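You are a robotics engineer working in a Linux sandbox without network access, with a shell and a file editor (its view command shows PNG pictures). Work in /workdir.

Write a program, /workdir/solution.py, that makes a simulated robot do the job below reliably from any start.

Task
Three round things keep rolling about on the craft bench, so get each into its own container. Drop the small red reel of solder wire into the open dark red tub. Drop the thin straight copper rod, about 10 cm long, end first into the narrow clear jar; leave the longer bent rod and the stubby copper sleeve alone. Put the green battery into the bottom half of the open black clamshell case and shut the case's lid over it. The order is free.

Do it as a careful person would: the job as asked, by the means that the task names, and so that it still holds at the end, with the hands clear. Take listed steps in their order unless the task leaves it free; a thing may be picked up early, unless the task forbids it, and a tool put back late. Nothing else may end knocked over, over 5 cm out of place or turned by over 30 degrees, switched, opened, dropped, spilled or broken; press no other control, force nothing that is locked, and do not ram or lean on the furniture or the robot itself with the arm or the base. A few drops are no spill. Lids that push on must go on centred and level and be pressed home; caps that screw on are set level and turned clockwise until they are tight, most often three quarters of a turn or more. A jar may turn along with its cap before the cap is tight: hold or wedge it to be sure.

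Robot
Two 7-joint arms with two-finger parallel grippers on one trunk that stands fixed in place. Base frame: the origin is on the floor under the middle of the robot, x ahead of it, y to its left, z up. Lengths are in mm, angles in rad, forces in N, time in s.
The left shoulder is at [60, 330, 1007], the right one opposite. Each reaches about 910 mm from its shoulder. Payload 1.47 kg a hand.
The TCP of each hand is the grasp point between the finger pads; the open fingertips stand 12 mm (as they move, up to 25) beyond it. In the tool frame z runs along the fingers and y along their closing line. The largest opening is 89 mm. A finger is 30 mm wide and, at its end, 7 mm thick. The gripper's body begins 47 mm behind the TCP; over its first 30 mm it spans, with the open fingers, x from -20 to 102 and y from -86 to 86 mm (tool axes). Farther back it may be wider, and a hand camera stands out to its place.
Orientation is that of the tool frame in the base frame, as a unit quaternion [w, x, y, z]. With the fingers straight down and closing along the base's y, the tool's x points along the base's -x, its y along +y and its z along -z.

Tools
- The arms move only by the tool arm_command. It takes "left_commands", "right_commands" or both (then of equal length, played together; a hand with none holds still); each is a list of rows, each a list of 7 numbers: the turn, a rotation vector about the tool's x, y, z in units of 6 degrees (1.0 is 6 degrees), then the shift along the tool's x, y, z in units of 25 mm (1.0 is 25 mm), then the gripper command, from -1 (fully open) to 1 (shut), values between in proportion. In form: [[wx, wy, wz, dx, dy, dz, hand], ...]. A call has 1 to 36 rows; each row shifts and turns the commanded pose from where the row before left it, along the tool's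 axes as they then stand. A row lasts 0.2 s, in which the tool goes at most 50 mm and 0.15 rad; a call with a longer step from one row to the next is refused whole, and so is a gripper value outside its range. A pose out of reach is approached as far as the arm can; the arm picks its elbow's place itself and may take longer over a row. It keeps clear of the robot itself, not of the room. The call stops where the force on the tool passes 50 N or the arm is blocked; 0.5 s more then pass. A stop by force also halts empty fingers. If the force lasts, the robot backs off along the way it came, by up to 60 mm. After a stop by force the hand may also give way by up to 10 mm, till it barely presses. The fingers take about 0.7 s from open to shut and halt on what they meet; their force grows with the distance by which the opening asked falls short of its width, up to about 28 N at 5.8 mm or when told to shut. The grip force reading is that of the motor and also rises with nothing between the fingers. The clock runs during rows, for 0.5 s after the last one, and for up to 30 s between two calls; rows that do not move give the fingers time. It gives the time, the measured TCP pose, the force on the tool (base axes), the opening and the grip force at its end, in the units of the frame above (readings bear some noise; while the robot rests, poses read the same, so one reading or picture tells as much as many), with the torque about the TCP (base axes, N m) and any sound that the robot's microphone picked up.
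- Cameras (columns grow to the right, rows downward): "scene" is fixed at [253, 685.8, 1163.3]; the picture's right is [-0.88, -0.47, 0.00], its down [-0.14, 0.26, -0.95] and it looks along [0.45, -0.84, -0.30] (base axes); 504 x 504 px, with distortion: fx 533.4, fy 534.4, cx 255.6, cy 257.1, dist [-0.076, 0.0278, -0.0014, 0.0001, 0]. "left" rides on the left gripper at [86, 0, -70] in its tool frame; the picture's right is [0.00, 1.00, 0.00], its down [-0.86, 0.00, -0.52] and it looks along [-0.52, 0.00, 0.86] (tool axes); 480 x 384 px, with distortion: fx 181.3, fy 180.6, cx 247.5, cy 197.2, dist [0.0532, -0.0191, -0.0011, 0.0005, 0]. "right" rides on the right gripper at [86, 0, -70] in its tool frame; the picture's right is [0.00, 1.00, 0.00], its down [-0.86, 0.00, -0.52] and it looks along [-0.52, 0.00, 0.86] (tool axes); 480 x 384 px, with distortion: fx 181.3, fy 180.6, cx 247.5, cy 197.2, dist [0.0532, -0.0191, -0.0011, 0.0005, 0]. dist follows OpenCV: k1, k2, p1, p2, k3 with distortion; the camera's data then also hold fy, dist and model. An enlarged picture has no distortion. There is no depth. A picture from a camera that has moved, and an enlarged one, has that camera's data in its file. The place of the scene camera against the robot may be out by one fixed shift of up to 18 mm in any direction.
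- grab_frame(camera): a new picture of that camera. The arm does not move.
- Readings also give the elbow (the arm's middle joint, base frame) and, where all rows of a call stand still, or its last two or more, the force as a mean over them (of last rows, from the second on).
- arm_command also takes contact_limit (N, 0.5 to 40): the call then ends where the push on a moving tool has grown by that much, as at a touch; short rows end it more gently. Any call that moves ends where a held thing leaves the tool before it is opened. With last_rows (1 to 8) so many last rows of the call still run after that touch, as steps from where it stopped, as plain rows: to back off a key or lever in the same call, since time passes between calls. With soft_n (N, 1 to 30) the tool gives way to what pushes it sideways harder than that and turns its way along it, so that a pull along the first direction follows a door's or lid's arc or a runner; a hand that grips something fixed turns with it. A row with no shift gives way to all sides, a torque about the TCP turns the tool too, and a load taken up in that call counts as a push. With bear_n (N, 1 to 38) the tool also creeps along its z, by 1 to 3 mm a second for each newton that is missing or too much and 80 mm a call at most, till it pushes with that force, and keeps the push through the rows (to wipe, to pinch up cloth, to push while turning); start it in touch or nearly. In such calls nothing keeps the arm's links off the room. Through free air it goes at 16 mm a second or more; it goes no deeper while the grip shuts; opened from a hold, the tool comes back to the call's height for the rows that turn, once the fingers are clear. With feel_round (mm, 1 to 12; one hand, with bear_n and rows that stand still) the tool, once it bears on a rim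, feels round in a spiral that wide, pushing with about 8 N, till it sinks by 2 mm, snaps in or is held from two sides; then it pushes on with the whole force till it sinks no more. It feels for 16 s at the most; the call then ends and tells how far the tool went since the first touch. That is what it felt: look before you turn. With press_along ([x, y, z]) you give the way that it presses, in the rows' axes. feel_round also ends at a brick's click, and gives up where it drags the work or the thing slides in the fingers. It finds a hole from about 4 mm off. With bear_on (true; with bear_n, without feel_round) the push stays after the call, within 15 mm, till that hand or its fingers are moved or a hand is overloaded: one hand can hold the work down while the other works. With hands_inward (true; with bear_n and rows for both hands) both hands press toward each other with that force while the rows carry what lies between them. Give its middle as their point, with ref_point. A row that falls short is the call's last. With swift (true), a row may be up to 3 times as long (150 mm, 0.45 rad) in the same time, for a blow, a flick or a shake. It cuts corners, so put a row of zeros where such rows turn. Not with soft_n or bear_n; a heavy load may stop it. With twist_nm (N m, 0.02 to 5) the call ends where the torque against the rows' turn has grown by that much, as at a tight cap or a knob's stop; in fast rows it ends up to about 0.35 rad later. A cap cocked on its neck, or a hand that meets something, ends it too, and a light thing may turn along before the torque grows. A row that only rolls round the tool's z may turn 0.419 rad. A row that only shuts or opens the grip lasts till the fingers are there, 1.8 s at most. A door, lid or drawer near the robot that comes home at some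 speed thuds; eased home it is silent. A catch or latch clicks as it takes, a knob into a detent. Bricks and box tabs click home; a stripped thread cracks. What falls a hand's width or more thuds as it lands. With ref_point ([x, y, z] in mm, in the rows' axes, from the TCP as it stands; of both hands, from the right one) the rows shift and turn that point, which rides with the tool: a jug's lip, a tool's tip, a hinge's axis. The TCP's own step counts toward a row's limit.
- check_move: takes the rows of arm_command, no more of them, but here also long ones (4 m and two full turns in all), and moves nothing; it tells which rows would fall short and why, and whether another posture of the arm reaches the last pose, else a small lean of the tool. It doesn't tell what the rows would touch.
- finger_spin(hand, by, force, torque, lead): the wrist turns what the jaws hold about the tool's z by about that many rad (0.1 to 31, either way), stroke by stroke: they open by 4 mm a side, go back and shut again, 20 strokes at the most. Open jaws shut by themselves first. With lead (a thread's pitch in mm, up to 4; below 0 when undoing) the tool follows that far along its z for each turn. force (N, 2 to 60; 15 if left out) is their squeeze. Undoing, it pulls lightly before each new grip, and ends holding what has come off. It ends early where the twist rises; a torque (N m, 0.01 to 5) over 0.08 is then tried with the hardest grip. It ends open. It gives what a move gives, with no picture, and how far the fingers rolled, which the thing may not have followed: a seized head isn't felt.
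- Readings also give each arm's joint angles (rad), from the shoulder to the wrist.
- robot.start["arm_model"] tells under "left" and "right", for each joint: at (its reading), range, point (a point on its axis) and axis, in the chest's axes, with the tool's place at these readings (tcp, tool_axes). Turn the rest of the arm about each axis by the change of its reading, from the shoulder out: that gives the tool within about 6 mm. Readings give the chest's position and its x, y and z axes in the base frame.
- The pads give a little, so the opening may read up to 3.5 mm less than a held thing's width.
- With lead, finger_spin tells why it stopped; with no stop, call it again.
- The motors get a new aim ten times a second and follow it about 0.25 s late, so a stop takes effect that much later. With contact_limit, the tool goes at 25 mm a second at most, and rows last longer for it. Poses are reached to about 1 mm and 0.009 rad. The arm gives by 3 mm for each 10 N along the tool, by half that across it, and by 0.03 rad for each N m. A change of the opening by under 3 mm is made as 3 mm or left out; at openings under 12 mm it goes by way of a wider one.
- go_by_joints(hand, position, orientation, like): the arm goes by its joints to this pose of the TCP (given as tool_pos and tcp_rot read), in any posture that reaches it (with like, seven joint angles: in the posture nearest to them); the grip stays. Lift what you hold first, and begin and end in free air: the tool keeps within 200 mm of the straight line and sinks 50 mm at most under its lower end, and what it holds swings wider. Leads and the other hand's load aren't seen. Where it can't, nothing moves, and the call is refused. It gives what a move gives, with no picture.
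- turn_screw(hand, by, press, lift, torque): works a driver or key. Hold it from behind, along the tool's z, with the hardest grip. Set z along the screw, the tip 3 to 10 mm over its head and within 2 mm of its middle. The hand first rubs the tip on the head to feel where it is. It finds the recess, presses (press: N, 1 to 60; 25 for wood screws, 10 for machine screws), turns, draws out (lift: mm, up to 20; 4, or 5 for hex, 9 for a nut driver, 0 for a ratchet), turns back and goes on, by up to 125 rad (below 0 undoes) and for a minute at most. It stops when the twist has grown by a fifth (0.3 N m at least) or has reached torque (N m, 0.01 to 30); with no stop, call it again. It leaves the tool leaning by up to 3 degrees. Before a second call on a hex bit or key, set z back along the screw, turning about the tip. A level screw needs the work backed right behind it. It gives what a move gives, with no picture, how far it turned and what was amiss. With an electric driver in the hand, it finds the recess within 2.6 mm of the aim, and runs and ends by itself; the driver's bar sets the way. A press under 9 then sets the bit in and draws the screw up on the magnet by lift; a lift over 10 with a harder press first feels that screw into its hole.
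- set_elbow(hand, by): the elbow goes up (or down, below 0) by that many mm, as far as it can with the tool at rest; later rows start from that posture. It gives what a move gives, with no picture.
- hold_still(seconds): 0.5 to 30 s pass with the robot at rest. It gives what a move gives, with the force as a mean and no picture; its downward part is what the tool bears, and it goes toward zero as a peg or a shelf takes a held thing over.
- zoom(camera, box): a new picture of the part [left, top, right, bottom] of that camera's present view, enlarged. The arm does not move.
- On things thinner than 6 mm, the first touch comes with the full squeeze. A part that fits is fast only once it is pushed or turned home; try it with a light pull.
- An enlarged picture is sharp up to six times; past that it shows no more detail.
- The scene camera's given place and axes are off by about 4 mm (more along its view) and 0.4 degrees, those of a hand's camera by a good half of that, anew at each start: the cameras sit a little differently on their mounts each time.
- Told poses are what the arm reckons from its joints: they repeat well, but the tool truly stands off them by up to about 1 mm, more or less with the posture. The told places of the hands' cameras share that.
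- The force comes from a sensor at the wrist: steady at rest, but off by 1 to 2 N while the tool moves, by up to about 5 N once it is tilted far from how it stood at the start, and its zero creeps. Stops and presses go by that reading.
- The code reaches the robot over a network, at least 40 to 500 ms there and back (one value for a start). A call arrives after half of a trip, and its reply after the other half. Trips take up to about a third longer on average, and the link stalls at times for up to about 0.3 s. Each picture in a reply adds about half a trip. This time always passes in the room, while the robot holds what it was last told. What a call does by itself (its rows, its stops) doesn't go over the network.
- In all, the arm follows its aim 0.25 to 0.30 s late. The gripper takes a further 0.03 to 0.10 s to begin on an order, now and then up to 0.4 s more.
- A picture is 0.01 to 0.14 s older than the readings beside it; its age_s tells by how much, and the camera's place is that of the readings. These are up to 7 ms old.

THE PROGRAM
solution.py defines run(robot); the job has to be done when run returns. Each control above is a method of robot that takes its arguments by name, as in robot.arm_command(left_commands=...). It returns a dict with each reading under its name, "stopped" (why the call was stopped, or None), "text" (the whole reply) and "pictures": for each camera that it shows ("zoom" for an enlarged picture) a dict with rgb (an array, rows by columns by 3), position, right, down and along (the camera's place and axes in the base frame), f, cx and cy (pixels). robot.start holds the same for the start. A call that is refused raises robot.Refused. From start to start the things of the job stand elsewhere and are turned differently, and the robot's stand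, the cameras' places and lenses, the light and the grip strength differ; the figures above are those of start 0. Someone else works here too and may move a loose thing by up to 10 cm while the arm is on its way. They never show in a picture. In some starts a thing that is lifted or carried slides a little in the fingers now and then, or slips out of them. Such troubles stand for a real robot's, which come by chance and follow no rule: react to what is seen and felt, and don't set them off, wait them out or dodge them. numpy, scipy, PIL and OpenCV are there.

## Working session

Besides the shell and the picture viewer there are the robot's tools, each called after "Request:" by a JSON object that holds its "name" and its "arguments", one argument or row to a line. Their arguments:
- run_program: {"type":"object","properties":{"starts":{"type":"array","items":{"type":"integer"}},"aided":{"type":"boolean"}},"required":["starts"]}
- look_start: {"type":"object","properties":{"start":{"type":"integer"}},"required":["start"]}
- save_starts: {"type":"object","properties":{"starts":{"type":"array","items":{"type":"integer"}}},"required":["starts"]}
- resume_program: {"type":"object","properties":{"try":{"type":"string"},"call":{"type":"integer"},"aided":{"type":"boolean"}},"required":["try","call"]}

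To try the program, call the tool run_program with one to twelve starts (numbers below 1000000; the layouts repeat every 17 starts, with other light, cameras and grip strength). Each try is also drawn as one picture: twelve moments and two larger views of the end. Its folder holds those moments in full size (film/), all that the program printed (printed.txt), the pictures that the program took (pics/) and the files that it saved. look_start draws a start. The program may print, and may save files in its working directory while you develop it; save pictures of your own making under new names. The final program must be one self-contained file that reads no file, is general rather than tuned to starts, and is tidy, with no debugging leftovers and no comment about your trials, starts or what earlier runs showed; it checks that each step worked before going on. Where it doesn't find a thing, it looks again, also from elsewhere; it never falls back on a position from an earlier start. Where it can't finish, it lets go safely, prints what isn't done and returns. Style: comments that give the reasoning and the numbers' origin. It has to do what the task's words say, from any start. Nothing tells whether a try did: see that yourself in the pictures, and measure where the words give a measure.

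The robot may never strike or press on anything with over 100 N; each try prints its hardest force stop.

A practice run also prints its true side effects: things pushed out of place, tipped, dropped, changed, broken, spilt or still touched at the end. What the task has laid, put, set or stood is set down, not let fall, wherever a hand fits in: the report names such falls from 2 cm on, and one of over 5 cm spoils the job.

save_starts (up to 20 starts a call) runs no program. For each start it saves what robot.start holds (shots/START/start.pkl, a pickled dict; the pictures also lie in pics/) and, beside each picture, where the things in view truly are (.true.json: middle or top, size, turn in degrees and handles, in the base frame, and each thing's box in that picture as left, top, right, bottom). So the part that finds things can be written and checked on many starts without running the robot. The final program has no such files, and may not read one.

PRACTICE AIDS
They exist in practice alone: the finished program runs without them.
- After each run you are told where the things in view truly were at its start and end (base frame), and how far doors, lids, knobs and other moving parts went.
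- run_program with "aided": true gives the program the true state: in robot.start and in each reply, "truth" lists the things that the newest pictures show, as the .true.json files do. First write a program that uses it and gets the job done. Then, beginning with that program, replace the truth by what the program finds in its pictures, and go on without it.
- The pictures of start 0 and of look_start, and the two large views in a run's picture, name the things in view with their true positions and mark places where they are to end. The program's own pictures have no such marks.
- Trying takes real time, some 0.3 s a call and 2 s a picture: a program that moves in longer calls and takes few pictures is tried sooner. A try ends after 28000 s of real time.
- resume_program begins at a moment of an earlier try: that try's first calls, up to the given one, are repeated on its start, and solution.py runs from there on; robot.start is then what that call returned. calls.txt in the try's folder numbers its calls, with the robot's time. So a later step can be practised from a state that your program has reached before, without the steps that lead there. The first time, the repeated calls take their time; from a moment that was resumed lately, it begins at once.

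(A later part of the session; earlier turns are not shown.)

Request:
{"name": "run_program", "arguments": {
  "starts": [301,302,303,304,305,306],
  "aided": true
}}

```text
start 301: the program ran to its end; ended at 412 s after 233 calls; force stops 0; side effects: none; picture: runs/046_start301/film.png
truly, at the start (base frame, mm): solder wire reel middle [609.0, 5.0, 739.0], turned 180.0 degrees; dark red tub middle [740.0, 200.0, 767.0], turned 180.0 degrees; rechargeable battery middle [610.0, 140.0, 732.0], turned 180.0 degrees; shell case top [746.0, -86.0, 727.0], turned -162.0 degrees; short copper rod middle [680.0, 65.0, 728.0], turned 180.0 degrees; clear parts jar middle [800.0, 70.0, 771.0], turned 180.0 degrees; clamshell case lid middle [771.0, -164.0, 809.0], turned to 95.0 degrees (shut 0.0, open 95.0); copper sleeve middle [630.0, -240.0, 729.0], turned 180.0 degrees
truly, at the end (base frame, mm): solder wire reel middle [741.0, 200.0, 743.0], turned -165.0 degrees; dark red tub middle [740.0, 200.0, 767.0], turned 180.0 degrees; rechargeable battery middle [736.0, -85.0, 734.0], turned 149.0 degrees; shell case top [746.0, -86.0, 727.0], turned -162.0 degrees; short copper rod middle [803.0, 65.0, 779.0], turned -38.0 degrees; clear parts jar middle [800.0, 70.0, 771.0], turned 180.0 degrees; clamshell case lid middle [746.0, -85.0, 779.0], turned to -0.0 degrees (shut 0.0, open 95.0); copper sleeve middle [630.0, -240.0, 729.0], turned 180.0 degrees; pliers middle [698.0, -353.0, 731.0], turned -175.0 degrees; black clamshell case middle [746.0, -86.0, 739.0], turned -162.0 degrees; cross screwdriver middle [670.0, -450.0, 738.0], turned -176.0 degrees; grey bench mat middle [802.0, 303.0, 724.0], turned 180.0 degrees
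truly, parts that move: clamshell case lid turns from 0 (shut) to 95 (open) degrees: 95 at the start, -0 to 95 on the way, -0 at the end
   STOPPED 20 stopped in row 3 (left hand): the held thing left the tool; the commanded pose is now the measured one
Starting over: the reel slipped out of the fingers
Starting over: the rod slipped out of the fingers
Starting over: the rod slipped out of the fingers
Starting over: the rod slipped out of the fingers
Starting over: the rod slipped out of the fingers

start 302: the program ran to its end; ended at 681 s after 366 calls; force stops 0; side effects: none; picture: runs/046_start302/film.png
truly, at the start (base frame, mm): solder wire reel middle [609.0, 55.0, 739.0], turned 180.0 degrees; dark red tub middle [740.0, 250.0, 767.0], turned 180.0 degrees; rechargeable battery middle [610.0, 190.0, 732.0], turned 180.0 degrees; shell case top [746.0, -36.0, 727.0], turned -162.0 degrees; short copper rod middle [680.0, 115.0, 728.0], turned 180.0 degrees; clear parts jar middle [800.0, 120.0, 771.0], turned 180.0 degrees; clamshell case lid middle [771.0, -114.0, 809.0], turned to 95.0 degrees (shut 0.0, open 95.0); copper sleeve middle [630.0, -190.0, 729.0], turned 180.0 degrees
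truly, at the end (base frame, mm): solder wire reel middle [745.0, 252.0, 743.0], turned -162.0 degrees; dark red tub middle [740.0, 250.0, 767.0], turned 179.0 degrees; rechargeable battery middle [746.0, -65.0, 734.0], turned 149.0 degrees; short copper rod middle [805.0, 73.0, 728.0], turned -51.0 degrees; clear parts jar middle [804.0, 120.0, 771.0], turned -179.0 degrees; clamshell case lid middle [755.0, -66.0, 781.0], turned to 1.8 degrees (shut 0.0, open 95.0); copper sleeve middle [630.0, -190.0, 729.0], turned 180.0 degrees; pliers middle [698.0, -303.0, 731.0], turned -175.0 degrees; cross screwdriver middle [670.0, -400.0, 738.0], turned -176.0 degrees; black clamshell case middle [755.0, -66.0, 739.0], turned -166.0 degrees; grey bench mat middle [802.0, 353.0, 724.0], turned 180.0 degrees
truly, parts that move: clamshell case lid turns from 0 (shut) to 95 (open) degrees: 95 at the start, -0 to 95 on the way, 1.8 at the end
Starting over: the fingers missed the battery
   STOPPED 77 stopped in row 3 (left hand): the held thing left the tool; the commanded pose is now the measured one
Starting over: the battery slipped out of the fingers
   STOPPED 99 stopped in row 3 (left hand): the held thing left the tool; the commanded pose is now the measured one
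Starting over: the rod slipped out of the fingers
Starting over: the rod slipped out of the fingers
   STOPPED 149 stopped in row 15 (left hand): the held thing left the tool; the commanded pose is now the measured one
Starting over: the battery slipped out of the fingers
Starting over: the rod slipped out of the fingers
Starting over: the rod slipped out of the fingers
Starting over: neither hand can get at the rod
Starting over: neither hand can get at the rod
Starting over: neither hand can get at the rod
LOST

start 303: the program crashed; ended at 538 s after 273 calls; force stops 0; side effects: none; picture: runs/046_start303/film.png
truly, at the start (base frame, mm): solder wire reel middle [659.0, 5.0, 739.0], turned 180.0 degrees; dark red tub middle [790.0, 200.0, 767.0], turned 180.0 degrees; rechargeable battery middle [660.0, 140.0, 732.0], turned 180.0 degrees; shell case top [796.0, -86.0, 727.0], turned -162.0 degrees; short copper rod middle [730.0, 65.0, 728.0], turned 180.0 degrees; clear parts jar middle [850.0, 70.0, 771.0], turned 180.0 degrees; clamshell case lid middle [821.0, -164.0, 809.0], turned to 95.0 degrees (shut 0.0, open 95.0); copper sleeve middle [680.0, -240.0, 729.0], turned 180.0 degrees
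truly, at the end (base frame, mm): solder wire reel middle [803.0, 199.0, 743.0], turned -165.0 degrees; dark red tub middle [790.0, 200.0, 767.0], turned 180.0 degrees; rechargeable battery middle [786.0, -83.0, 734.0], turned 158.0 degrees; shell case top [796.0, -86.0, 727.0], turned -162.0 degrees; short copper rod middle [844.0, 72.0, 779.0], turned -6.0 degrees; clear parts jar middle [850.0, 70.0, 771.0], turned 180.0 degrees; clamshell case lid middle [796.0, -85.0, 779.0], turned to -0.0 degrees (shut 0.0, open 95.0); black clamshell case middle [796.0, -86.0, 739.0], turned -162.0 degrees; round soldering plate middle [950.0, 165.0, 728.0], turned 180.0 degrees; white polishing bar middle [952.0, 197.0, 747.0], turned -152.0 degrees; yellow sandpaper packet middle [955.0, 195.0, 733.0], turned -172.0 degrees; grey bench mat middle [852.0, 303.0, 724.0], turned 180.0 degrees; bent copper rod middle [889.0, 343.0, 727.0], turned 176.0 degrees; steel scriber middle [1024.0, 324.0, 769.0], turned 161.0 degrees; black pin vice middle [1034.0, 323.0, 768.0], turned -177.0 degrees; bag of brass rods middle [1105.0, 295.0, 857.0], turned 180.0 degrees
truly, parts that move: clamshell case lid turns from 0 (shut) to 95 (open) degrees: 95 at the start, -0 to 95 on the way, -0 at the end
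 stopped in row 1 (left hand): the held thing left the tool; the commanded pose is now the measured one
Starting over: the left hand was stopped: stopped in row 1 (left hand): the held thing left the tool; the commanded pose is now the measured one
   STOPPED 136 stopped in row 16 (left hand): the held thing left the tool; the commanded pose is now the measured one
Starting over: the rod slipped out of the fingers
Starting over: the rod slipped out of the fingers
Starting over: the rod slipped out of the fingers
Starting over: the rod slipped out of the fingers
solution.py:1519: RuntimeWarning: invalid value encountered in arccos
  say('DROP tip',np.round(tip),'slant',round(np.arccos(-(axes_of(p)@self.load.axis)[2])/DEG),'-> rod',np.round(np.subtract(T['centre'],self.things_jar())),T['yaw'],'jar',np.round(np.subtract(J['centre'],self.things_jar())),J['tilt'])
Traceback (most recent call last):
  File "solution.py", line 1538, in run
    try: _run(robot)
         ~~~~^^^^^^^
  File "solution.py", line 1498, in run
    try: Job(SPY).work()
         ~~~~~~~~~~~~~^^
  File "solution.py", line 1193, in work
    self.shut_lid() if step == "lid" else self.transfer(step)
                                          ~~~~~~~~~~~~~^^^^^^
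  File "solution.py", line 1245, in transfer
    self.insert_rod(hand)
    ~~~~~~~~~~~~~~~^^^^^^
  File "solution.py", line 1377, in insert_rod
    release = self.carry(hand, lambda pose: entry(pose, height, short), 25)
  File "solution.py", line 1326, in carry
    hand.travel(path, 100)
    ~~~~~~~~~~~^^^^^^^^^^^
  File "solution.py", line 386, in travel
    self.move(route[:-1], speed)
    ~~~~~~~~~^^^^^^^^^^^^^^^^^^^
  File "solution.py", line 377, in move
    stopped = self.follow(path, speed)
  File "solution.py", line 367, in follow
    stopped = self.command([pose for pose, _ in rows[:36]], **options)
  File "solution.py", line 1519, in command
    say('DROP tip',np.round(tip),'slant',round(np.arccos(-(axes_of(p)@self.load.axis)[2])/DEG),'-> rod',np.round(np.subtract(T['centre'],self.things_jar())),T['yaw'],'jar',np.round(np.subtract(J['centre'],self.things_jar())),J['tilt'])
                                         ~~~~~^^^^^^^^^^^^^^^^^^^^^^^^^^^^^^^^^^^^^^^^^^^^^^^^
ValueError: cannot convert float NaN to integer

start 304: the program ran to its end; ended at 608 s after 363 calls; force stops 0; side effects: none; picture: runs/046_start304/film.png
truly, at the start (base frame, mm): solder wire reel middle [659.0, -45.0, 739.0], turned 180.0 degrees; dark red tub middle [790.0, 150.0, 767.0], turned 180.0 degrees; rechargeable battery middle [660.0, 90.0, 732.0], turned 180.0 degrees; shell case top [796.0, -136.0, 727.0], turned -162.0 degrees; short copper rod middle [730.0, 15.0, 728.0], turned 180.0 degrees; clear parts jar middle [850.0, 20.0, 771.0], turned 180.0 degrees; clamshell case lid middle [820.0, -214.0, 809.0], turned to 95.0 degrees (shut 0.0, open 95.0); copper sleeve middle [680.0, -290.0, 729.0], turned 180.0 degrees; pliers middle [748.0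, -403.0, 731.0], turned -175.0 degrees; cross screwdriver middle [720.0, -500.0, 738.0], turned -176.0 degrees; black clamshell case middle [796.0, -136.0, 739.0], turned -162.0 degrees
truly, at the end (base frame, mm): solder wire reel middle [801.0, 151.0, 743.0], turned -167.0 degrees; dark red tub middle [790.0, 150.0, 767.0], turned -180.0 degrees; rechargeable battery middle [793.0, -136.0, 734.0], turned 155.0 degrees; short copper rod middle [727.0, 14.0, 775.0], turned -8.0 degrees; clear parts jar middle [850.0, 20.0, 771.0], turned 180.0 degrees; clamshell case lid middle [796.0, -135.0, 779.0], turned to -0.0 degrees (shut 0.0, open 95.0); copper sleeve middle [680.0, -290.0, 729.0], turned 180.0 degrees; black clamshell case middle [796.0, -136.0, 739.0], turned -162.0 degrees; pliers middle [748.0, -403.0, 731.0], turned -175.0 degrees; grey bench mat middle [852.0, 253.0, 724.0], turned 180.0 degrees
truly, parts that move: clamshell case lid turns from 0 (shut) to 95 (open) degrees: 95 at the start, -0 to 95 on the way, -0 at the end
Starting over: the rod slipped out of the fingers
Starting over: the rod slipped out of the fingers
   STOPPED 170 stopped in row 3 (left hand): the held thing left the tool; the commanded pose is now the measured one
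Starting over: the rod slipped out of the fingers
Starting over: the fingers missed the rod
Starting over: the rod slipped out of the fingers
Starting over: the rod has moved
Starting over: the rod has moved
Starting over: the rod has moved
Starting over: the rod has moved
Starting over: the rod has moved
Starting over: the rod has moved
Not done: the rod is not in the jar.

start 305: the program ran to its end; ended at 667 s after 329 calls; force stops 0; side effects: none; picture: runs/046_start305/film.png
truly, at the start (base frame, mm): solder wire reel middle [659.0, 55.0, 739.0], turned 180.0 degrees; dark red tub middle [790.0, 250.0, 767.0], turned 180.0 degrees; rechargeable battery middle [660.0, 190.0, 732.0], turned 180.0 degrees; shell case top [796.0, -36.0, 727.0], turned -162.0 degrees; short copper rod middle [730.0, 115.0, 728.0], turned 180.0 degrees; clear parts jar middle [850.0, 120.0, 771.0], turned 180.0 degrees; clamshell case lid middle [821.0, -114.0, 809.0], turned to 95.0 degrees (shut 0.0, open 95.0); copper sleeve middle [680.0, -190.0, 729.0], turned 180.0 degrees
truly, at the end (base frame, mm): solder wire reel middle [786.0, 247.0, 743.0], turned -159.0 degrees; dark red tub middle [791.0, 248.0, 767.0], turned 178.0 degrees; rechargeable battery middle [799.0, -35.0, 734.0], turned -47.0 degrees; short copper rod middle [858.0, 117.0, 779.0], turned -8.0 degrees; clear parts jar middle [850.0, 120.0, 771.0], turned 180.0 degrees; clamshell case lid middle [796.0, -35.0, 779.0], turned to -0.0 degrees (shut 0.0, open 95.0); copper sleeve middle [680.0, -190.0, 729.0], turned 180.0 degrees; pliers middle [748.0, -303.0, 731.0], turned -175.0 degrees; cross screwdriver middle [720.0, -400.0, 738.0], turned -176.0 degrees; black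 clamshell case middle [796.0, -36.0, 739.0], turned -162.0 degrees
truly, parts that move: clamshell case lid turns from 0 (shut) to 95 (open) degrees: 95 at the start, -0 to 95 on the way, -0 at the end
Starting over: the fingers missed the battery
Starting over: the rod slipped out of the fingers
Starting over: the rod slipped out of the fingers
Starting over: the rod slipped out of the fingers
Starting over: the rod slipped out of the fingers
Starting over: the rod slipped out of the fingers
Starting over: the rod slipped out of the fingers

start 306: the program ran to its end; ended at 748 s after 389 calls; force stops 0; side effects: none; picture: runs/046_start306/film.png
truly, at the start (base frame, mm): solder wire reel middle [609.0, -45.0, 739.0], turned 180.0 degrees; dark red tub middle [740.0, 150.0, 767.0], turned 180.0 degrees; rechargeable battery middle [610.0, 90.0, 732.0], turned 180.0 degrees; shell case top [746.0, -136.0, 727.0], turned -162.0 degrees; short copper rod middle [680.0, 15.0, 728.0], turned 180.0 degrees; clear parts jar middle [800.0, 20.0, 771.0], turned 180.0 degrees; clamshell case lid middle [770.0, -214.0, 809.0], turned to 95.0 degrees (shut 0.0, open 95.0); copper sleeve middle [630.0, -290.0, 729.0], turned 180.0 degrees; black clamshell case middle [746.0, -136.0, 739.0], turned -162.0 degrees
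truly, at the end (base frame, mm): solder wire reel middle [748.0, 148.0, 743.0], turned -170.0 degrees; dark red tub middle [740.0, 150.0, 767.0], turned 180.0 degrees; rechargeable battery middle [705.0, -143.0, 734.0], turned 144.0 degrees; short copper rod middle [804.0, 19.0, 779.0], turned 29.0 degrees; clear parts jar middle [803.0, 20.0, 771.0], turned -178.0 degrees; clamshell case lid middle [746.0, -135.0, 779.0], turned to -0.0 degrees (shut 0.0, open 95.0); copper sleeve middle [630.0, -290.0, 729.0], turned 180.0 degrees; black clamshell case middle [746.0, -136.0, 739.0], turned -162.0 degrees; pliers middle [698.0, -403.0, 731.0], turned -175.0 degrees; grey bench mat middle [802.0, 253.0, 724.0], turned 180.0 degrees; cross screwdriver middle [670.0, -500.0, 738.0], turned -176.0 degrees; bent copper rod middle [839.0, 293.0, 727.0], turned 176.0 degrees
truly, parts that move: clamshell case lid turns from 0 (shut) to 95 (open) degrees: 95 at the start, -0 to 95 on the way, -0 at the end
   STOPPED 20 stopped in row 3 (left hand): the held thing left the tool; the commanded pose is now the measured one
Starting over: the reel slipped out of the fingers
   STOPPED 42 stopped in row 3 (left hand): the held thing left the tool; the commanded pose is now the measured one
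Starting over: the reel slipped out of the fingers
Starting over: the fingers missed the battery
Starting over: the rod slipped out of the fingers
   STOPPED 170 stopped in row 3 (right hand): the held thing left the tool; the commanded pose is now the measured one
Starting over: the rod slipped out of the fingers
Starting over: the rod slipped out of the fingers
Starting over: the rod slipped out of the fingers
Starting over: the rod slipped out of the fingers
Starting over: the rod slipped out of the fingers
Starting over: the rod slipped out of the fingers
```

```bash
cd /workdir && cp dev/clean_v5.py solution.py; for s in 301 302 303 304 305 306; do echo == $s; grep -E "DROP|LOST|held |feel slide|cannot carry" runs/046_start$s/notes.txt | cut -c1-170; done; grep -n "" runs/046_start302/notes.txt | grep -E "SETBACK|approach|MOVED|feel s" | cut -c1-150 | head -70
```

```text
== 301
136 DROP tip [-147.  -51.   53.] slant 39 -> rod [-100.   15.    3.] 49.0 jar [-5.  1. 46.] 0
162 DROP tip [-148.   48.   52.] slant 53 -> rod [-95. -22.   3.] 130.0 jar [-5.  0. 46.] 0
188 DROP tip [-139.  -68.   58.] slant 66 -> rod [-113.    7.    3.] 74.0 jar [-4.  1. 46.] 0
214  held 0.90 tip change [-5. -0.  3.] angle 17 err [4. 1. 4.] (61.0, 90)
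217  held 0.75 tip change [ 1.  0. -0.] angle 18 err [3. 1. 3.] (-157.0, 90)
220 DROP tip [ -1.   0. 108.] slant 0 -> rod [-4. -2. 54.] -38.0 jar [-7.  3. 46.] 0
== 302
125 DROP tip [-139.  -80.   72.] slant 76 -> rod [-130.   -9.    3.] 88.0 jar [-5.  2. 46.] 0
166  feel slide left True dz 6.8 tip 735.6 w 0.0 [  29.   -6. -101.]
168  feel slide left False dz -3.6 tip 732.0 w 0.0 [  29.   -6. -102.]
277  held 0.92 tip change [ 5. -0.  5.] angle 17 err [ 3.  1. -1.] (-75.0, 89)
281 DROP tip [-72.  -1. 109.] slant 0 -> rod [-31. -32.   3.] 149.0 jar [-6.  2. 46.] 0
307  held 0.92 tip change [-0. -0.  6.] angle 18 err [ 3. -0. -4.] (-160.0, 89)
311 DROP tip [-12.  -0. 124.] slant 0 -> rod [ -1. -45.   3.] -51.0 jar [-2.  2. 46.] 0
328  feel slide left False dz 0.4 tip 743.1 w 0.0 [  7. -24. -29.]
329  feel slide left False dz 0.0 tip 743.1 w 0.0 [  7. -24. -29.]
366 LOST
== 303
112 SETBACK the left hand was stopped: stopped in row 1 (left hand): the held thing left the tool; the commanded pose is now the measured one
162 DROP tip [-125.   -5.   57.] slant 0 -> rod [-100.   35.    3.] 59.0 jar [-0.  1. 46.] 0
188  held 0.91 tip change [-4.  0. -3.] angle 31 err [-1.  2.  3.] (-80.0, 90)
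192 DROP tip [-100.   -4.   75.] slant 0 -> rod [-56. -21.   4.] 164.0 jar [-0.  1. 47.] 0
218 DROP tip [-108.  -79.   66.] slant 72 -> rod [-103.   -6.    4.] 88.0 jar [ 0.  1. 47.] 0
269  held 0.91 tip change [-2. -0. -0.] angle 25 err [-1.  1.  2.] (-65.0, 90)
== 304
114  held 0.93 tip change [ 4. -0. -1.] angle 11 err [-3.  1. -3.] (72.0, 90)
118 DROP tip [-76.  -3. 102.] slant 0 -> rod [-41. -47.   3.] -50.0 jar [-0. -2. 46.] 0
143  held 0.92 tip change [-2. -0. -2.] angle 31 err [-1. -1.  1.] (104.0, 89)
147 DROP tip [-75.  -3. 105.] slant 0 -> rod [-27. -24.   3.] 157.0 jar [-0. -2. 46.] 0
244  held 0.94 tip change [ 3. -0.  1.] angle 11 err [-3. -0. -2.] (-175.0, 89)
248 DROP tip [-125.   -8.   54.] slant 1 -> rod [-123.   -8.   50.] -8.0 jar [-0. -2. 46.] 0
== 305
138 DROP tip [-138.  -31.   51.] slant 22 -> rod [-107.   36.    3.] 68.0 jar [-2.  1. 46.] 0
164 DROP tip [-130.   17.   47.] slant 16 -> rod [-102.  -38.    3.] 114.0 jar [-2.  2. 46.] 0
191 DROP tip [-141.  -40.   45.] slant 32 -> rod [-96.  29.   3.] 59.0 jar [-2.  1. 46.] 0
218 DROP tip [-130.   41.   43.] slant 37 -> rod [-111.  -32.    3.] 104.0 jar [-2.  2. 46.] 0
245 DROP tip [-128.   -8.   53.] slant 5 -> rod [-86.  34.   3.] 44.0 jar [-2.  2. 46.] 0
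272 DROP tip [-129.   55.   64.] slant 44 -> rod [-109.  -39.    3.] 103.0 jar [-2.  2. 46.] 0
298  held 0.92 tip change [ 1. -0.  3.] angle 16 err [ 3.  0. -4.] (-17.0, 90)
302  held 0.91 tip change [-2.  0. -1.] angle 17 err [ 2.  0. -3.] (-158.0, 90)
305  held 0.85 tip change [1. 0. 2.] angle 17 err [ 4. -1. -4.] (-108.0, 90)
== 306
147 DROP tip [-146.  -42.   52.] slant 32 -> rod [-98.  13.   2.] 43.0 jar [-3.  2. 45.] 0
229  held 0.90 tip change [-2. -0.  3.] angle 9 err [ 3.  1. -1.] (125.0, 90)
233 DROP tip [-110.   -3.   64.] slant 0 -> rod [-75. -22.   3.] 171.0 jar [-1.  2. 46.] 0
260 DROP tip [-137.  -78.   64.] slant 62 -> rod [-109.    2.    3.] 71.0 jar [-5.  0. 46.] 0
286 DROP tip [-147.   22.   46.] slant 30 -> rod [-93. -34.   3.] 136.0 jar [-5.  0. 46.] 0
312 DROP tip [-135.  -23.   50.] slant 16 -> rod [-98.  31.   3.] 58.0 jar [-5.  0. 46.] 0
338  held 0.93 tip change [-11.   0.  42.] angle 33 err [ 5.  1. -5.] (17.0, 109)
342 DROP tip [-49.   2. 124.] slant 14 -> rod [-127.  -15.    3.] 15.0 jar [-5.  0. 46.] 0
368  held 0.90 tip change [-1. -0.  4.] angle 10 err [ 4.  0. -2.] (23.0, 90)
371  held 0.75 tip change [-1.  0.  2.] angle 11 err [ 5.  2. -1.] (-75.0, 90)
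374  held 0.82 tip change [-0.  0. -1.] angle 10 err [ 5.  2. -1.] (19.0, 90)
49:14  approach reel 240 ('left', [-27, 0, 0], 24, 0)
56:26  feel set_down left True dz 14.4 tip 750.0 w 52.5 [ 0.  0. -7.]
59:30    MOVED solder wire reel [745.0, 253.0, 765.0] -> [745.0, 252.0, 743.0] -162.0 0
91:48  approach battery 180 ('left', [0, 31, 0], 24, 0)
94:51    MOVED rechargeable battery [610.0, 190.0, 732.0] -> [667.0, 183.0, 732.0] 180.0 13
96:55 SETBACK the fingers missed the battery
127:71  approach battery 100 ('left', [0, 31, 0], 24, 0)
131:77    MOVED rechargeable battery [667.0, 185.0, 732.0] -> [657.0, 189.0, 732.0] -176.0 43
132:77 SETBACK the battery slipped out of the fingers
163:93  approach rod 64 ('left', [0, 10, 0], 24, -37)
167:99    MOVED short copper rod [680.0, 116.0, 728.0] -> [676.0, 116.0, 728.0] 180.0 17
168:99 SETBACK the rod slipped out of the fingers
199:115  approach rod 64 ('left', [0, 10, 0], 24, -37)
203:123    MOVED short copper rod [669.0, 117.0, 767.0] -> [675.0, 109.0, 728.0] 88.0 37
205:125 SETBACK the rod slipped out of the fingers
236:141  approach battery 96 ('left', [0, 31, -10], 24, 0)
240:149    MOVED rechargeable battery [632.0, 196.0, 773.0] -> [717.0, 25.0, 730.0] 168.0 53
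241:149 SETBACK the battery slipped out of the fingers
272:161  approach battery 0 None
273:161  approach battery 0 None
274:166  feel slide left True dz 6.8 tip 735.6 w 0.0 [  29.   -6. -101.]
275:168    MOVED rechargeable battery [718.0, 26.0, 730.0] -> [682.0, 27.0, 730.0] 170.0 64
276:168  feel slide left False dz -3.6 tip 732.0 w 0.0 [  29.   -6. -102.]
307:181  approach battery 0 None
308:185  approach battery 34 ('left', [0, 30, -10], 13, -18)
312:191 SETBACK None
344:212  approach battery 180 ('left', [0, 31, 0], 24, 0)
351:224  feel set_down left True dz 13.8 tip 728.5 w 14.1 [ 27. -15. -28.]
379:248  feel shut_lid right False dz 0.2 tip 829.5 w 0.0 [19.  8. 23.]
380:251  feel shut_lid right True dz 8.5 tip 790.5 w 0.0 [19.  8. 23.]
399:268  approach rod 44 ('right', [0, 17, 0], 24, -37)
406:279    MOVED short copper rod [682.0, 116.0, 826.0] -> [773.0, 92.0, 742.0] 151.0 84
407:280    MOVED short copper rod [773.0, 92.0, 742.0] -> [775.0, 86.0, 728.0] 149.0 120
409:281 SETBACK the rod slipped out of the fingers
429:298  approach rod 20 ('left', [0, 17, 0], 24, -37)
432:301    MOVED clear parts jar [800.0, 120.0, 771.0] -> [804.0, 120.0, 771.0] -179.0 0
437:309    MOVED short copper rod [682.0, 116.0, 833.0] -> [805.0, 72.0, 729.0] -51.0 94
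440:311 SETBACK the rod slipped out of the fingers
459:323  approach rod 0 None
460:323  approach rod 0 None
461:328  feel slide left False dz 0.4 tip 743.1 w 0.0 [  7. -24. -29.]
462:329    MOVED rechargeable battery [738.0, -35.0, 734.0] -> [746.0, -65.0, 734.0] 149.0 48
463:329    MOVED black clamshell case [747.0, -37.0, 739.0] -> [755.0, -66.0, 739.0] -166.0 0
464:329  feel slide left False dz 0.0 tip 743.1 w 0.0 [  7. -24. -29.]
483:342  approach rod 0 None
484:342  approach rod 0 None
485:342  approach rod 0 None
486:342 SETBACK neither hand can get at the rod
505:350  approach rod 0 None
506:350  approach rod 0 None
507:350  approach rod 0 None
508:350 SETBACK neither hand can get at the rod
527:358  approach rod 0 None
528:358  approach rod 0 None
529:358  approach rod 0 None
530:358 SETBACK neither hand can get at the rod
549:366  approach rod 0 None
```

```bash
cd /workdir/dev && sed -i 's/np.arccos(-(axes_of(p)@self.load.axis)\[2\])/np.arccos(min(1,-(axes_of(p)@self.load.axis)[2]))/' p11_drops.py && (cat clean_v5.py p5_spy.py p11_drops.py; echo "SPAN=22") > ../solution.py && python -m py_compile ../solution.py; grep -c "min(1,-" p11_drops.py
```

```text
1
```

Request:
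{"name": "run_program", "arguments": {
  "starts": [307,308,309,310,311,312],
  "aided": true
}}

```text
start 307: the program ran to its end; ended at 544 s after 272 calls; force stops 0; side effects: none; picture: runs/047_start307/film.png
truly, at the start (base frame, mm): solder wire reel middle [609.0, -95.0, 739.0], turned 180.0 degrees; dark red tub middle [740.0, 100.0, 767.0], turned 180.0 degrees; rechargeable battery middle [610.0, 40.0, 732.0], turned 180.0 degrees; shell case top [746.0, -186.0, 727.0], turned -162.0 degrees; short copper rod middle [680.0, -35.0, 728.0], turned 180.0 degrees; clear parts jar middle [800.0, -30.0, 771.0], turned 180.0 degrees; clamshell case lid middle [770.0, -264.0, 809.0], turned to 95.0 degrees (shut 0.0, open 95.0); copper sleeve middle [630.0, -340.0, 729.0], turned 180.0 degrees
truly, at the end (base frame, mm): solder wire reel middle [729.0, 123.0, 743.0], turned -161.0 degrees; dark red tub middle [725.0, 126.0, 767.0], turned 180.0 degrees; rechargeable battery middle [755.0, -213.0, 734.0], turned -126.0 degrees; shell case top [754.0, -213.0, 727.0], turned -161.0 degrees; short copper rod middle [808.0, -29.0, 779.0], turned 144.0 degrees; clear parts jar middle [806.0, -29.0, 771.0], turned 180.0 degrees; clamshell case lid middle [754.0, -213.0, 779.0], turned to 0.1 degrees (shut 0.0, open 95.0); copper sleeve middle [630.0, -340.0, 729.0], turned 180.0 degrees; black clamshell case middle [754.0, -213.0, 739.0], turned -161.0 degrees; grey bench mat middle [802.0, 203.0, 724.0], turned 180.0 degrees; pliers middle [698.0, -453.0, 731.0], turned -175.0 degrees; bent copper rod middle [839.0, 243.0, 727.0], turned 176.0 degrees
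truly, parts that move: clamshell case lid turns from 0 (shut) to 95 (open) degrees: 95 at the start, -0 to 95 on the way, 0.1 at the end
Starting over: the rod slipped out of the fingers
Starting over: the rod slipped out of the fingers
Starting over: the rod slipped out of the fingers

start 308: the program ran to its end; ended at 363 s after 192 calls; force stops 0; side effects: none; picture: runs/047_start308/film.png
truly, at the start (base frame, mm): solder wire reel middle [609.0, -45.0, 739.0], turned 180.0 degrees; dark red tub middle [740.0, 150.0, 767.0], turned 180.0 degrees; rechargeable battery middle [610.0, 90.0, 732.0], turned 180.0 degrees; shell case top [746.0, -136.0, 727.0], turned -162.0 degrees; short copper rod middle [680.0, 15.0, 728.0], turned 180.0 degrees; clear parts jar middle [800.0, 20.0, 771.0], turned 180.0 degrees; clamshell case lid middle [770.0, -214.0, 809.0], turned to 95.0 degrees (shut 0.0, open 95.0); copper sleeve middle [630.0, -290.0, 729.0], turned 180.0 degrees
truly, at the end (base frame, mm): solder wire reel middle [717.0, 137.0, 743.0], turned -127.0 degrees; dark red tub middle [739.0, 149.0, 767.0], turned -179.0 degrees; rechargeable battery middle [750.0, -161.0, 734.0], turned -104.0 degrees; short copper rod middle [802.0, -33.0, 728.0], turned -45.0 degrees; clear parts jar middle [800.0, 20.0, 771.0], turned -180.0 degrees; clamshell case lid middle [753.0, -160.0, 779.0], turned to 0.0 degrees (shut 0.0, open 95.0); copper sleeve middle [630.0, -290.0, 729.0], turned 180.0 degrees; black clamshell case middle [753.0, -161.0, 739.0], turned -162.0 degrees; pliers middle [698.0, -403.0, 731.0], turned -175.0 degrees; grey bench mat middle [802.0, 253.0, 724.0], turned 180.0 degrees; cross screwdriver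 middle [670.0, -500.0, 738.0], turned -176.0 degrees; bent copper rod middle [839.0, 293.0, 727.0], turned 176.0 degrees
truly, parts that move: clamshell case lid turns from 0 (shut) to 95 (open) degrees: 95 at the start, -0 to 95 on the way, 0 at the end
Starting over: the fingers missed the battery
Starting over: the rod slipped out of the fingers
Starting over: neither hand can get at the rod
Starting over: neither hand can get at the rod
Starting over: neither hand can get at the rod
LOST

start 309: the program ran to its end; ended at 558 s after 270 calls; force stops 0; side effects: none; picture: runs/047_start309/film.png
truly, at the start (base frame, mm): solder wire reel middle [609.0, -45.0, 739.0], turned 180.0 degrees; dark red tub middle [740.0, 150.0, 767.0], turned 180.0 degrees; rechargeable battery middle [610.0, 90.0, 732.0], turned 180.0 degrees; shell case top [746.0, -136.0, 727.0], turned -162.0 degrees; short copper rod middle [680.0, 15.0, 728.0], turned 180.0 degrees; clear parts jar middle [800.0, 20.0, 771.0], turned 180.0 degrees; clamshell case lid middle [770.0, -214.0, 809.0], turned to 95.0 degrees (shut 0.0, open 95.0); copper sleeve middle [630.0, -290.0, 729.0], turned 180.0 degrees
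truly, at the end (base frame, mm): solder wire reel middle [755.0, 165.0, 743.0], turned -122.0 degrees; dark red tub middle [761.0, 164.0, 767.0], turned -176.0 degrees; rechargeable battery middle [745.0, -133.0, 734.0], turned -123.0 degrees; shell case top [746.0, -136.0, 727.0], turned -162.0 degrees; short copper rod middle [801.0, 20.0, 779.0], turned 69.0 degrees; clear parts jar middle [800.0, 20.0, 771.0], turned 180.0 degrees; clamshell case lid middle [746.0, -135.0, 779.0], turned to -0.0 degrees (shut 0.0, open 95.0); copper sleeve middle [630.0, -290.0, 729.0], turned 180.0 degrees; black clamshell case middle [746.0, -136.0, 739.0], turned -162.0 degrees; pliers middle [698.0, -403.0, 731.0], turned -175.0 degrees; grey bench mat middle [802.0, 253.0, 724.0], turned 180.0 degrees; cross screwdriver middle [670.0, -500.0, 738.0], turned -176.0 degrees; bent copper rod middle [839.0, 293.0, 727.0], turned 176.0 degrees
truly, parts that move: clamshell case lid turns from 0 (shut) to 95 (open) degrees: 95 at the start, -0 to 95 on the way, -0 at the end
   STOPPED 112 stopped in row 21 (left hand): the held thing left the tool; the commanded pose is now the measured one
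Starting over: the rod slipped out of the fingers
   STOPPED 138 stopped in row 7 (left hand): the held thing left the tool; the commanded pose is now the measured one
   STOPPED 165 stopped in row 7 (left hand): the held thing left the tool; the commanded pose is now the measured one

start 310: the program ran to its end; ended at 263 s after 154 calls; force stops 0; side effects: none; picture: runs/047_start310/film.png
truly, at the start (base frame, mm): solder wire reel middle [609.0, -45.0, 739.0], turned 180.0 degrees; dark red tub middle [740.0, 150.0, 767.0], turned 180.0 degrees; rechargeable battery middle [610.0, 90.0, 732.0], turned 180.0 degrees; shell case top [746.0, -136.0, 727.0], turned -162.0 degrees; short copper rod middle [680.0, 15.0, 728.0], turned 180.0 degrees; clear parts jar middle [800.0, 20.0, 771.0], turned 180.0 degrees; clamshell case lid middle [770.0, -214.0, 809.0], turned to 95.0 degrees (shut 0.0, open 95.0); copper sleeve middle [630.0, -290.0, 729.0], turned 180.0 degrees
truly, at the end (base frame, mm): solder wire reel middle [731.0, 146.0, 743.0], turned -130.0 degrees; dark red tub middle [740.0, 149.0, 767.0], turned 180.0 degrees; rechargeable battery middle [741.0, -138.0, 734.0], turned -124.0 degrees; short copper rod middle [798.0, 28.0, 779.0], turned -64.0 degrees; clear parts jar middle [800.0, 20.0, 771.0], turned 180.0 degrees; clamshell case lid middle [746.0, -135.0, 779.0], turned to -0.0 degrees (shut 0.0, open 95.0); copper sleeve middle [630.0, -290.0, 729.0], turned 180.0 degrees; black clamshell case middle [746.0, -136.0, 739.0], turned -162.0 degrees; pliers middle [698.0, -403.0, 731.0], turned -175.0 degrees; grey bench mat middle [802.0, 253.0, 724.0], turned 180.0 degrees; cross screwdriver middle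 [670.0, -500.0, 738.0], turned -176.0 degrees; bent copper rod middle [839.0, 293.0, 727.0], turned 176.0 degrees
truly, parts that move: clamshell case lid turns from 0 (shut) to 95 (open) degrees: 95 at the start, -0 to 95 on the way, -0 at the end
Starting over: the rod slipped out of the fingers
Starting over: the rod slipped out of the fingers

start 311: the program ran to its end; ended at 385 s after 193 calls; force stops 0; side effects: none; picture: runs/047_start311/film.png
truly, at the start (base frame, mm): solder wire reel middle [609.0, -45.0, 739.0], turned 180.0 degrees; dark red tub middle [740.0, 150.0, 767.0], turned 180.0 degrees; rechargeable battery middle [610.0, 90.0, 732.0], turned 180.0 degrees; shell case top [746.0, -136.0, 727.0], turned -162.0 degrees; short copper rod middle [680.0, 15.0, 728.0], turned 180.0 degrees; clear parts jar middle [800.0, 20.0, 771.0], turned 180.0 degrees; clamshell case lid middle [770.0, -214.0, 809.0], turned to 95.0 degrees (shut 0.0, open 95.0)
truly, at the end (base frame, mm): solder wire reel middle [719.0, 165.0, 743.0], turned -147.0 degrees; dark red tub middle [713.0, 167.0, 767.0], turned 170.0 degrees; rechargeable battery middle [749.0, -139.0, 734.0], turned -124.0 degrees; shell case top [746.0, -136.0, 727.0], turned -162.0 degrees; short copper rod middle [778.0, 49.0, 728.0], turned 68.0 degrees; clear parts jar middle [800.0, 20.0, 771.0], turned 180.0 degrees; clamshell case lid middle [746.0, -135.0, 779.0], turned to -0.0 degrees (shut 0.0, open 95.0); copper sleeve middle [630.0, -290.0, 729.0], turned 180.0 degrees; black clamshell case middle [746.0, -136.0, 739.0], turned -162.0 degrees; pliers middle [698.0, -403.0, 731.0], turned -175.0 degrees; grey bench mat middle [802.0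, 253.0, 724.0], turned 180.0 degrees; cross screwdriver middle [670.0, -500.0, 738.0], turned -176.0 degrees; 35 mm steel nail middle [679.0, 496.0, 728.0], turned 180.0 degrees; bent copper rod middle [839.0, 293.0, 727.0], turned 176.0 degrees
truly, parts that move: clamshell case lid turns from 0 (shut) to 95 (open) degrees: 95 at the start, -0 to 95 on the way, -0 at the end
   STOPPED 54 stopped in row 3 (right hand): the held thing left the tool; the commanded pose is now the measured one
Starting over: the battery slipped out of the fingers
   STOPPED 56 stopped in row 1 (right hand): the held thing left the tool; the commanded pose is now the measured one
Starting over: the right hand was stopped: stopped in row 1 (right hand): the held thing left the tool; the commanded pose is now the measured one
Starting over: the rod slipped out of the fingers
Starting over: neither hand can get at the rod
Starting over: neither hand can get at the rod
Starting over: neither hand can get at the rod
LOST

start 312: the program ran to its end; ended at 322 s after 177 calls; force stops 0; side effects: none; picture: runs/047_start312/film.png
truly, at the start (base frame, mm): solder wire reel middle [609.0, -45.0, 739.0], turned -180.0 degrees; dark red tub middle [740.0, 150.0, 767.0], turned -180.0 degrees; rechargeable battery middle [610.0, 90.0, 732.0], turned -180.0 degrees; shell case top [746.0, -136.0, 727.0], turned -162.0 degrees; short copper rod middle [680.0, 15.0, 728.0], turned -180.0 degrees; clear parts jar middle [800.0, 20.0, 771.0], turned -180.0 degrees; clamshell case lid middle [771.0, -213.0, 809.0], turned to 95.0 degrees (shut 0.0, open 95.0)
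truly, at the end (base frame, mm): solder wire reel middle [741.0, 148.0, 743.0], turned -162.0 degrees; dark red tub middle [740.0, 149.0, 767.0], turned 179.0 degrees; rechargeable battery middle [742.0, -141.0, 734.0], turned -124.0 degrees; shell case top [746.0, -136.0, 727.0], turned -162.0 degrees; short copper rod middle [806.0, 17.0, 779.0], turned 173.0 degrees; clear parts jar middle [800.0, 20.0, 771.0], turned 180.0 degrees; clamshell case lid middle [746.0, -135.0, 779.0], turned to -0.0 degrees (shut 0.0, open 95.0); copper sleeve middle [630.0, -290.0, 729.0], turned -180.0 degrees; black clamshell case middle [746.0, -136.0, 739.0], turned -162.0 degrees; pliers middle [698.0, -402.0, 731.0], turned -175.0 degrees; grey bench mat middle [802.0, 253.0, 724.0], turned -180.0 degrees; cross screwdriver middle [670.0, -500.0, 738.0], turned -176.0 degrees; bent copper rod middle [839.0, 294.0, 727.0], turned 176.0 degrees
truly, parts that move: clamshell case lid turns from 0 (shut) to 95 (open) degrees: 95 at the start, -0 to 95 on the way, -0 at the end
   STOPPED 112 stopped in row 14 (left hand): the held thing left the tool; the commanded pose is now the measured one
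Starting over: the rod slipped out of the fingers
   STOPPED 136 stopped in row 3 (left hand): the held thing left the tool; the commanded pose is now the measured one
Starting over: the rod slipped out of the fingers
Starting over: the rod slipped out of the fingers
```

```bash
cd /workdir && cp dev/clean_v5.py solution.py; for s in 307 308 309 310 311 312; do echo == $s; grep -E "DROP|LOST|feel slide|cannot carry" runs/047_start$s/notes.txt | cut -c1-170; done;  grep -E "SETBACK|approach|MOVED|feel s|feel p" runs/047_start309/notes.txt | tail -n +9| cut -c1-150 | head -50
```

```text
== 307
114 DROP tip [-10. -21. 121.] slant 16 -> rod [-39.  18.   3.] 85.0 jar [-2.  1. 46.] 0
131  feel slide left False dz 0.2 tip 784.8 w 0.0 [ 10.  -3. -19.]
132  feel slide left False dz 0.0 tip 784.8 w 0.0 [ 10.  -3. -19.]
185 DROP tip [-80.  50.  97.] slant 56 -> rod [-34. -41.   3.] 120.0 jar [-1. -0. 46.] 0
203  feel slide left False dz 0.6 tip 743.9 w 0.0 [ 21. -26. -37.]
204  feel slide left False dz -0.6 tip 743.3 w 0.0 [ 21. -26. -37.]
259 DROP tip [  3.  -0. 106.] slant 1 -> rod [ 1. -0. 54.] 144.0 jar [-1. -0. 46.] 0
== 308
137 DROP tip [-48. -46. 113.] slant 37 -> rod [ -1. -50.   3.] -45.0 jar [-3.  3. 46.] 0
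154  feel slide left False dz -1.0 tip 741.7 w 0.0 [ 21. -26. -34.]
155  feel slide left False dz 0.4 tip 742.1 w 0.0 [ 21. -26. -34.]
192 LOST
== 309
114 DROP tip [-65. -67. 107.] slant 56 -> rod [-78.  29.   4.] 109.0 jar [ 0. -0. 47.] 0
185  feel slide left True dz 9.6 tip 729.8 w 0.0 [  31.  -33. -137.]
187  feel slide left False dz -2.2 tip 727.6 w 0.0 [  31.  -33. -137.]
205  feel slide left True dz 9.6 tip 729.7 w 0.0 [  31.  -33. -137.]
207  feel slide left False dz -3.6 tip 726.0 w 0.0 [  31.  -33. -137.]
225  feel slide left False dz -0.7 tip 782.8 w 0.0 [ 10.  -2. -15.]
226  feel slide left False dz 0.4 tip 783.2 w 0.0 [ 10.  -2. -15.]
== 310
114 DROP tip [-73. -81. 111.] slant 78 -> rod [-60.   6.   3.] 83.0 jar [-1.  0. 46.] 0
142 DROP tip [  5.   1. 105.] slant 4 -> rod [-3.  8. 54.] -64.0 jar [-1. -0. 46.] 0
== 311
138 DROP tip [-64. -68. 107.] slant 57 -> rod [-21.  30.   3.] 68.0 jar [ 1.  1. 46.] 0
155  feel slide left False dz -1.8 tip 782.7 w 0.0 [  9.  -3. -15.]
156  feel slide left False dz 0.7 tip 783.4 w 0.0 [ 10.  -3. -15.]
193 LOST
== 312
114 DROP tip [-72. -77. 110.] slant 70 -> rod [-120.   13.    3.] 132.0 jar [-3.  2. 46.] 0
164 DROP tip [  4.  -2. 118.] slant 17 -> rod [ 2. -2. 54.] 173.0 jar [-4.  1. 46.] 0
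48  approach battery 168 ('right', [0, 10, 0], 24, 0)
51  feel pick_up right True dz 19.7 tip 725.1 w 38.0 [10. -1. -7.]
60  feel set_down right True dz 15.1 tip 726.6 w 14.0 [16.  2. 57.]
70    MOVED 35 mm steel nail [793.0, 458.0, 728.0] -> [679.0, 496.0, 728.0] 180.0 0
84  feel shut_lid right False dz 0.1 tip 829.2 w 0.0 [19.  5. 16.]
87  feel shut_lid right True dz 9.2 tip 789.9 w 0.0 [19.  6. 16.]
104  approach rod 64 ('left', [0, 10, 0], 24, -37)
107  feel pick_up left True dz 19.2 tip 724.6 w 30.5 [10. -0. -1.]
112    MOVED short copper rod [673.0, 13.0, 768.0] -> [722.0, 49.0, 728.0] 109.0 29
114 SETBACK the rod slipped out of the fingers
126  approach rod 0 None
131  approach rod 16 ('left', [0, 0, 4], 24, 0)
134  feel pick_up left True dz 18.8 tip 724.2 w 30.0 [  4.   1. -70.]
137 SETBACK None
138    MOVED short copper rod [718.0, 48.0, 768.0] -> [706.0, 78.0, 728.0] 113.0 24
153  approach rod 0 None
158  approach rod 8 ('left', [0, 15, 4], 24, 43)
161  feel pick_up left True dz 19.2 tip 724.3 w 30.0 [ 10. -12. -66.]
164 SETBACK None
165    MOVED short copper rod [698.0, 87.0, 768.0] -> [697.0, 79.0, 728.0] 133.0 164
180  approach rod 0 None
180  approach rod 0 None
184    MOVED 35 mm steel nail [679.0, 496.0, 728.0] -> [793.0, 458.0, 728.0] -175.0 0
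185  feel slide left True dz 9.6 tip 729.8 w 0.0 [  31.  -33. -137.]
187  feel slide left False dz -2.2 tip 727.6 w 0.0 [  31.  -33. -137.]
193    MOVED 35 mm steel nail [793.0, 458.0, 728.0] -> [679.0, 496.0, 728.0] 180.0 0
200  approach rod 0 None
200  approach rod 0 None
204    MOVED 35 mm steel nail [679.0, 496.0, 728.0] -> [793.0, 458.0, 728.0] -175.0 0
205  feel slide left True dz 9.6 tip 729.7 w 0.0 [  31.  -33. -137.]
207  feel slide left False dz -3.6 tip 726.0 w 0.0 [  31.  -33. -137.]
213    MOVED 35 mm steel nail [793.0, 458.0, 728.0] -> [679.0, 496.0, 728.0] 180.0 0
220  approach rod 0 None
220  approach rod 0 None
224    MOVED 35 mm steel nail [679.0, 496.0, 728.0] -> [793.0, 458.0, 728.0] -175.0 0
225    MOVED 45 mm steel nail [725.0, 483.0, 728.0] -> [864.0, 446.0, 728.0] -140.0 0
225  feel slide left False dz -0.7 tip 782.8 w 0.0 [ 10.  -2. -15.]
226    MOVED solder wire reel [733.0, 150.0, 743.0] -> [754.0, 162.0, 745.0] -120.0 2
226    MOVED dark red tub [740.0, 149.0, 767.0] -> [761.0, 163.0, 770.0] -175.0 2
226  feel slide left False dz 0.4 tip 783.2 w 0.0 [ 10.  -2. -15.]
227    MOVED solder wire reel [754.0, 162.0, 745.0] -> [755.0, 165.0, 743.0] -122.0 0
227    MOVED dark red tub [761.0, 163.0, 770.0] -> [761.0, 164.0, 767.0] -176.0 0
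232    MOVED 35 mm steel nail [793.0, 458.0, 728.0] -> [679.0, 496.0, 728.0] 180.0 0
243    MOVED 45 mm steel nail [864.0, 446.0, 728.0] -> [725.0, 483.0, 728.0] 150.0 0
243    MOVED 35 mm steel nail [679.0, 496.0, 728.0] -> [793.0, 458.0, 728.0] -175.0 0
243  approach rod 4 ('left', [0, 45, 0], 24, -37)
246  feel pick_up left True dz 20.4 tip 725.4 w 30.0 [ 30. -33. -47.]
257    MOVED short copper rod [801.0, 19.0, 811.0] -> [801.0, 20.0, 779.0] 61.0 90
263    MOVED 35 mm steel nail [793.0, 458.0, 728.0] -> [679.0, 496.0, 728.0] 180.0 0
```

```bash
cd /workdir && cat > solution.py <<'E'
def run(robot):
    robot.hold_still(seconds=0.5)
    robot.grab_frame(camera="scene")
E
sed -n 324,332p runs/046_start302/calls.txt
```

```text
324 606.6 s check_move
325 609.7 s arm_command
326 609.8 s check_move
327 613.0 s arm_command
328 617.2 s arm_command
329 620.1 s arm_command
330 622.3 s arm_command
331 622.5 s check_move
332 625.5 s arm_command
```

Request:
{"name": "resume_program", "arguments": {
  "try": "runs/046_start302",
  "call": 329
}}

```text
start 302: the program ran to its end; ended at 621 s after 2 calls; force stops 0; side effects: shell case lid is still touched; picture: runs/048_start302/film.png
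truly, at the start (base frame, mm): solder wire reel middle [609.0, 55.0, 739.0], turned 180.0 degrees; dark red tub middle [740.0, 250.0, 767.0], turned 180.0 degrees; rechargeable battery middle [610.0, 190.0, 732.0], turned 180.0 degrees; shell case top [746.0, -36.0, 727.0], turned -162.0 degrees; short copper rod middle [680.0, 115.0, 728.0], turned 180.0 degrees; clear parts jar middle [800.0, 120.0, 771.0], turned 180.0 degrees; clamshell case lid middle [771.0, -114.0, 809.0], turned to 95.0 degrees (shut 0.0, open 95.0); copper sleeve middle [630.0, -190.0, 729.0], turned 180.0 degrees
truly, at the end (base frame, mm): solder wire reel middle [745.0, 252.0, 743.0], turned -162.0 degrees; dark red tub middle [740.0, 250.0, 767.0], turned 179.0 degrees; rechargeable battery middle [746.0, -65.0, 734.0], turned 149.0 degrees; short copper rod middle [805.0, 73.0, 728.0], turned -51.0 degrees; clear parts jar middle [804.0, 120.0, 771.0], turned -179.0 degrees; clamshell case lid middle [755.0, -65.0, 779.0], turned to -0.0 degrees (shut 0.0, open 95.0); black clamshell case middle [755.0, -66.0, 739.0], turned -166.0 degrees; copper sleeve middle [630.0, -190.0, 729.0], turned 180.0 degrees; round soldering plate middle [900.0, 215.0, 728.0], turned 180.0 degrees; white polishing bar middle [902.0, 247.0, 747.0], turned -152.0 degrees; yellow sandpaper packet middle [905.0, 245.0, 733.0], turned -172.0 degrees; pliers middle [698.0, -303.0, 731.0], turned -175.0 degrees; grey bench mat middle [802.0, 353.0, 724.0], turned 180.0 degrees; cross screwdriver middle [670.0, -400.0, 738.0], turned -176.0 degrees; ball of cotton wadding middle [918.0, -300.0, 768.0], turned 180.0 degrees; white parts basket middle [925.0, -300.0, 763.0], turned 180.0 degrees
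truly, parts that move: clamshell case lid turns from 0 (shut) to 95 (open) degrees: 95 at the start, -0 to 95 on the way, -0 at the end
```

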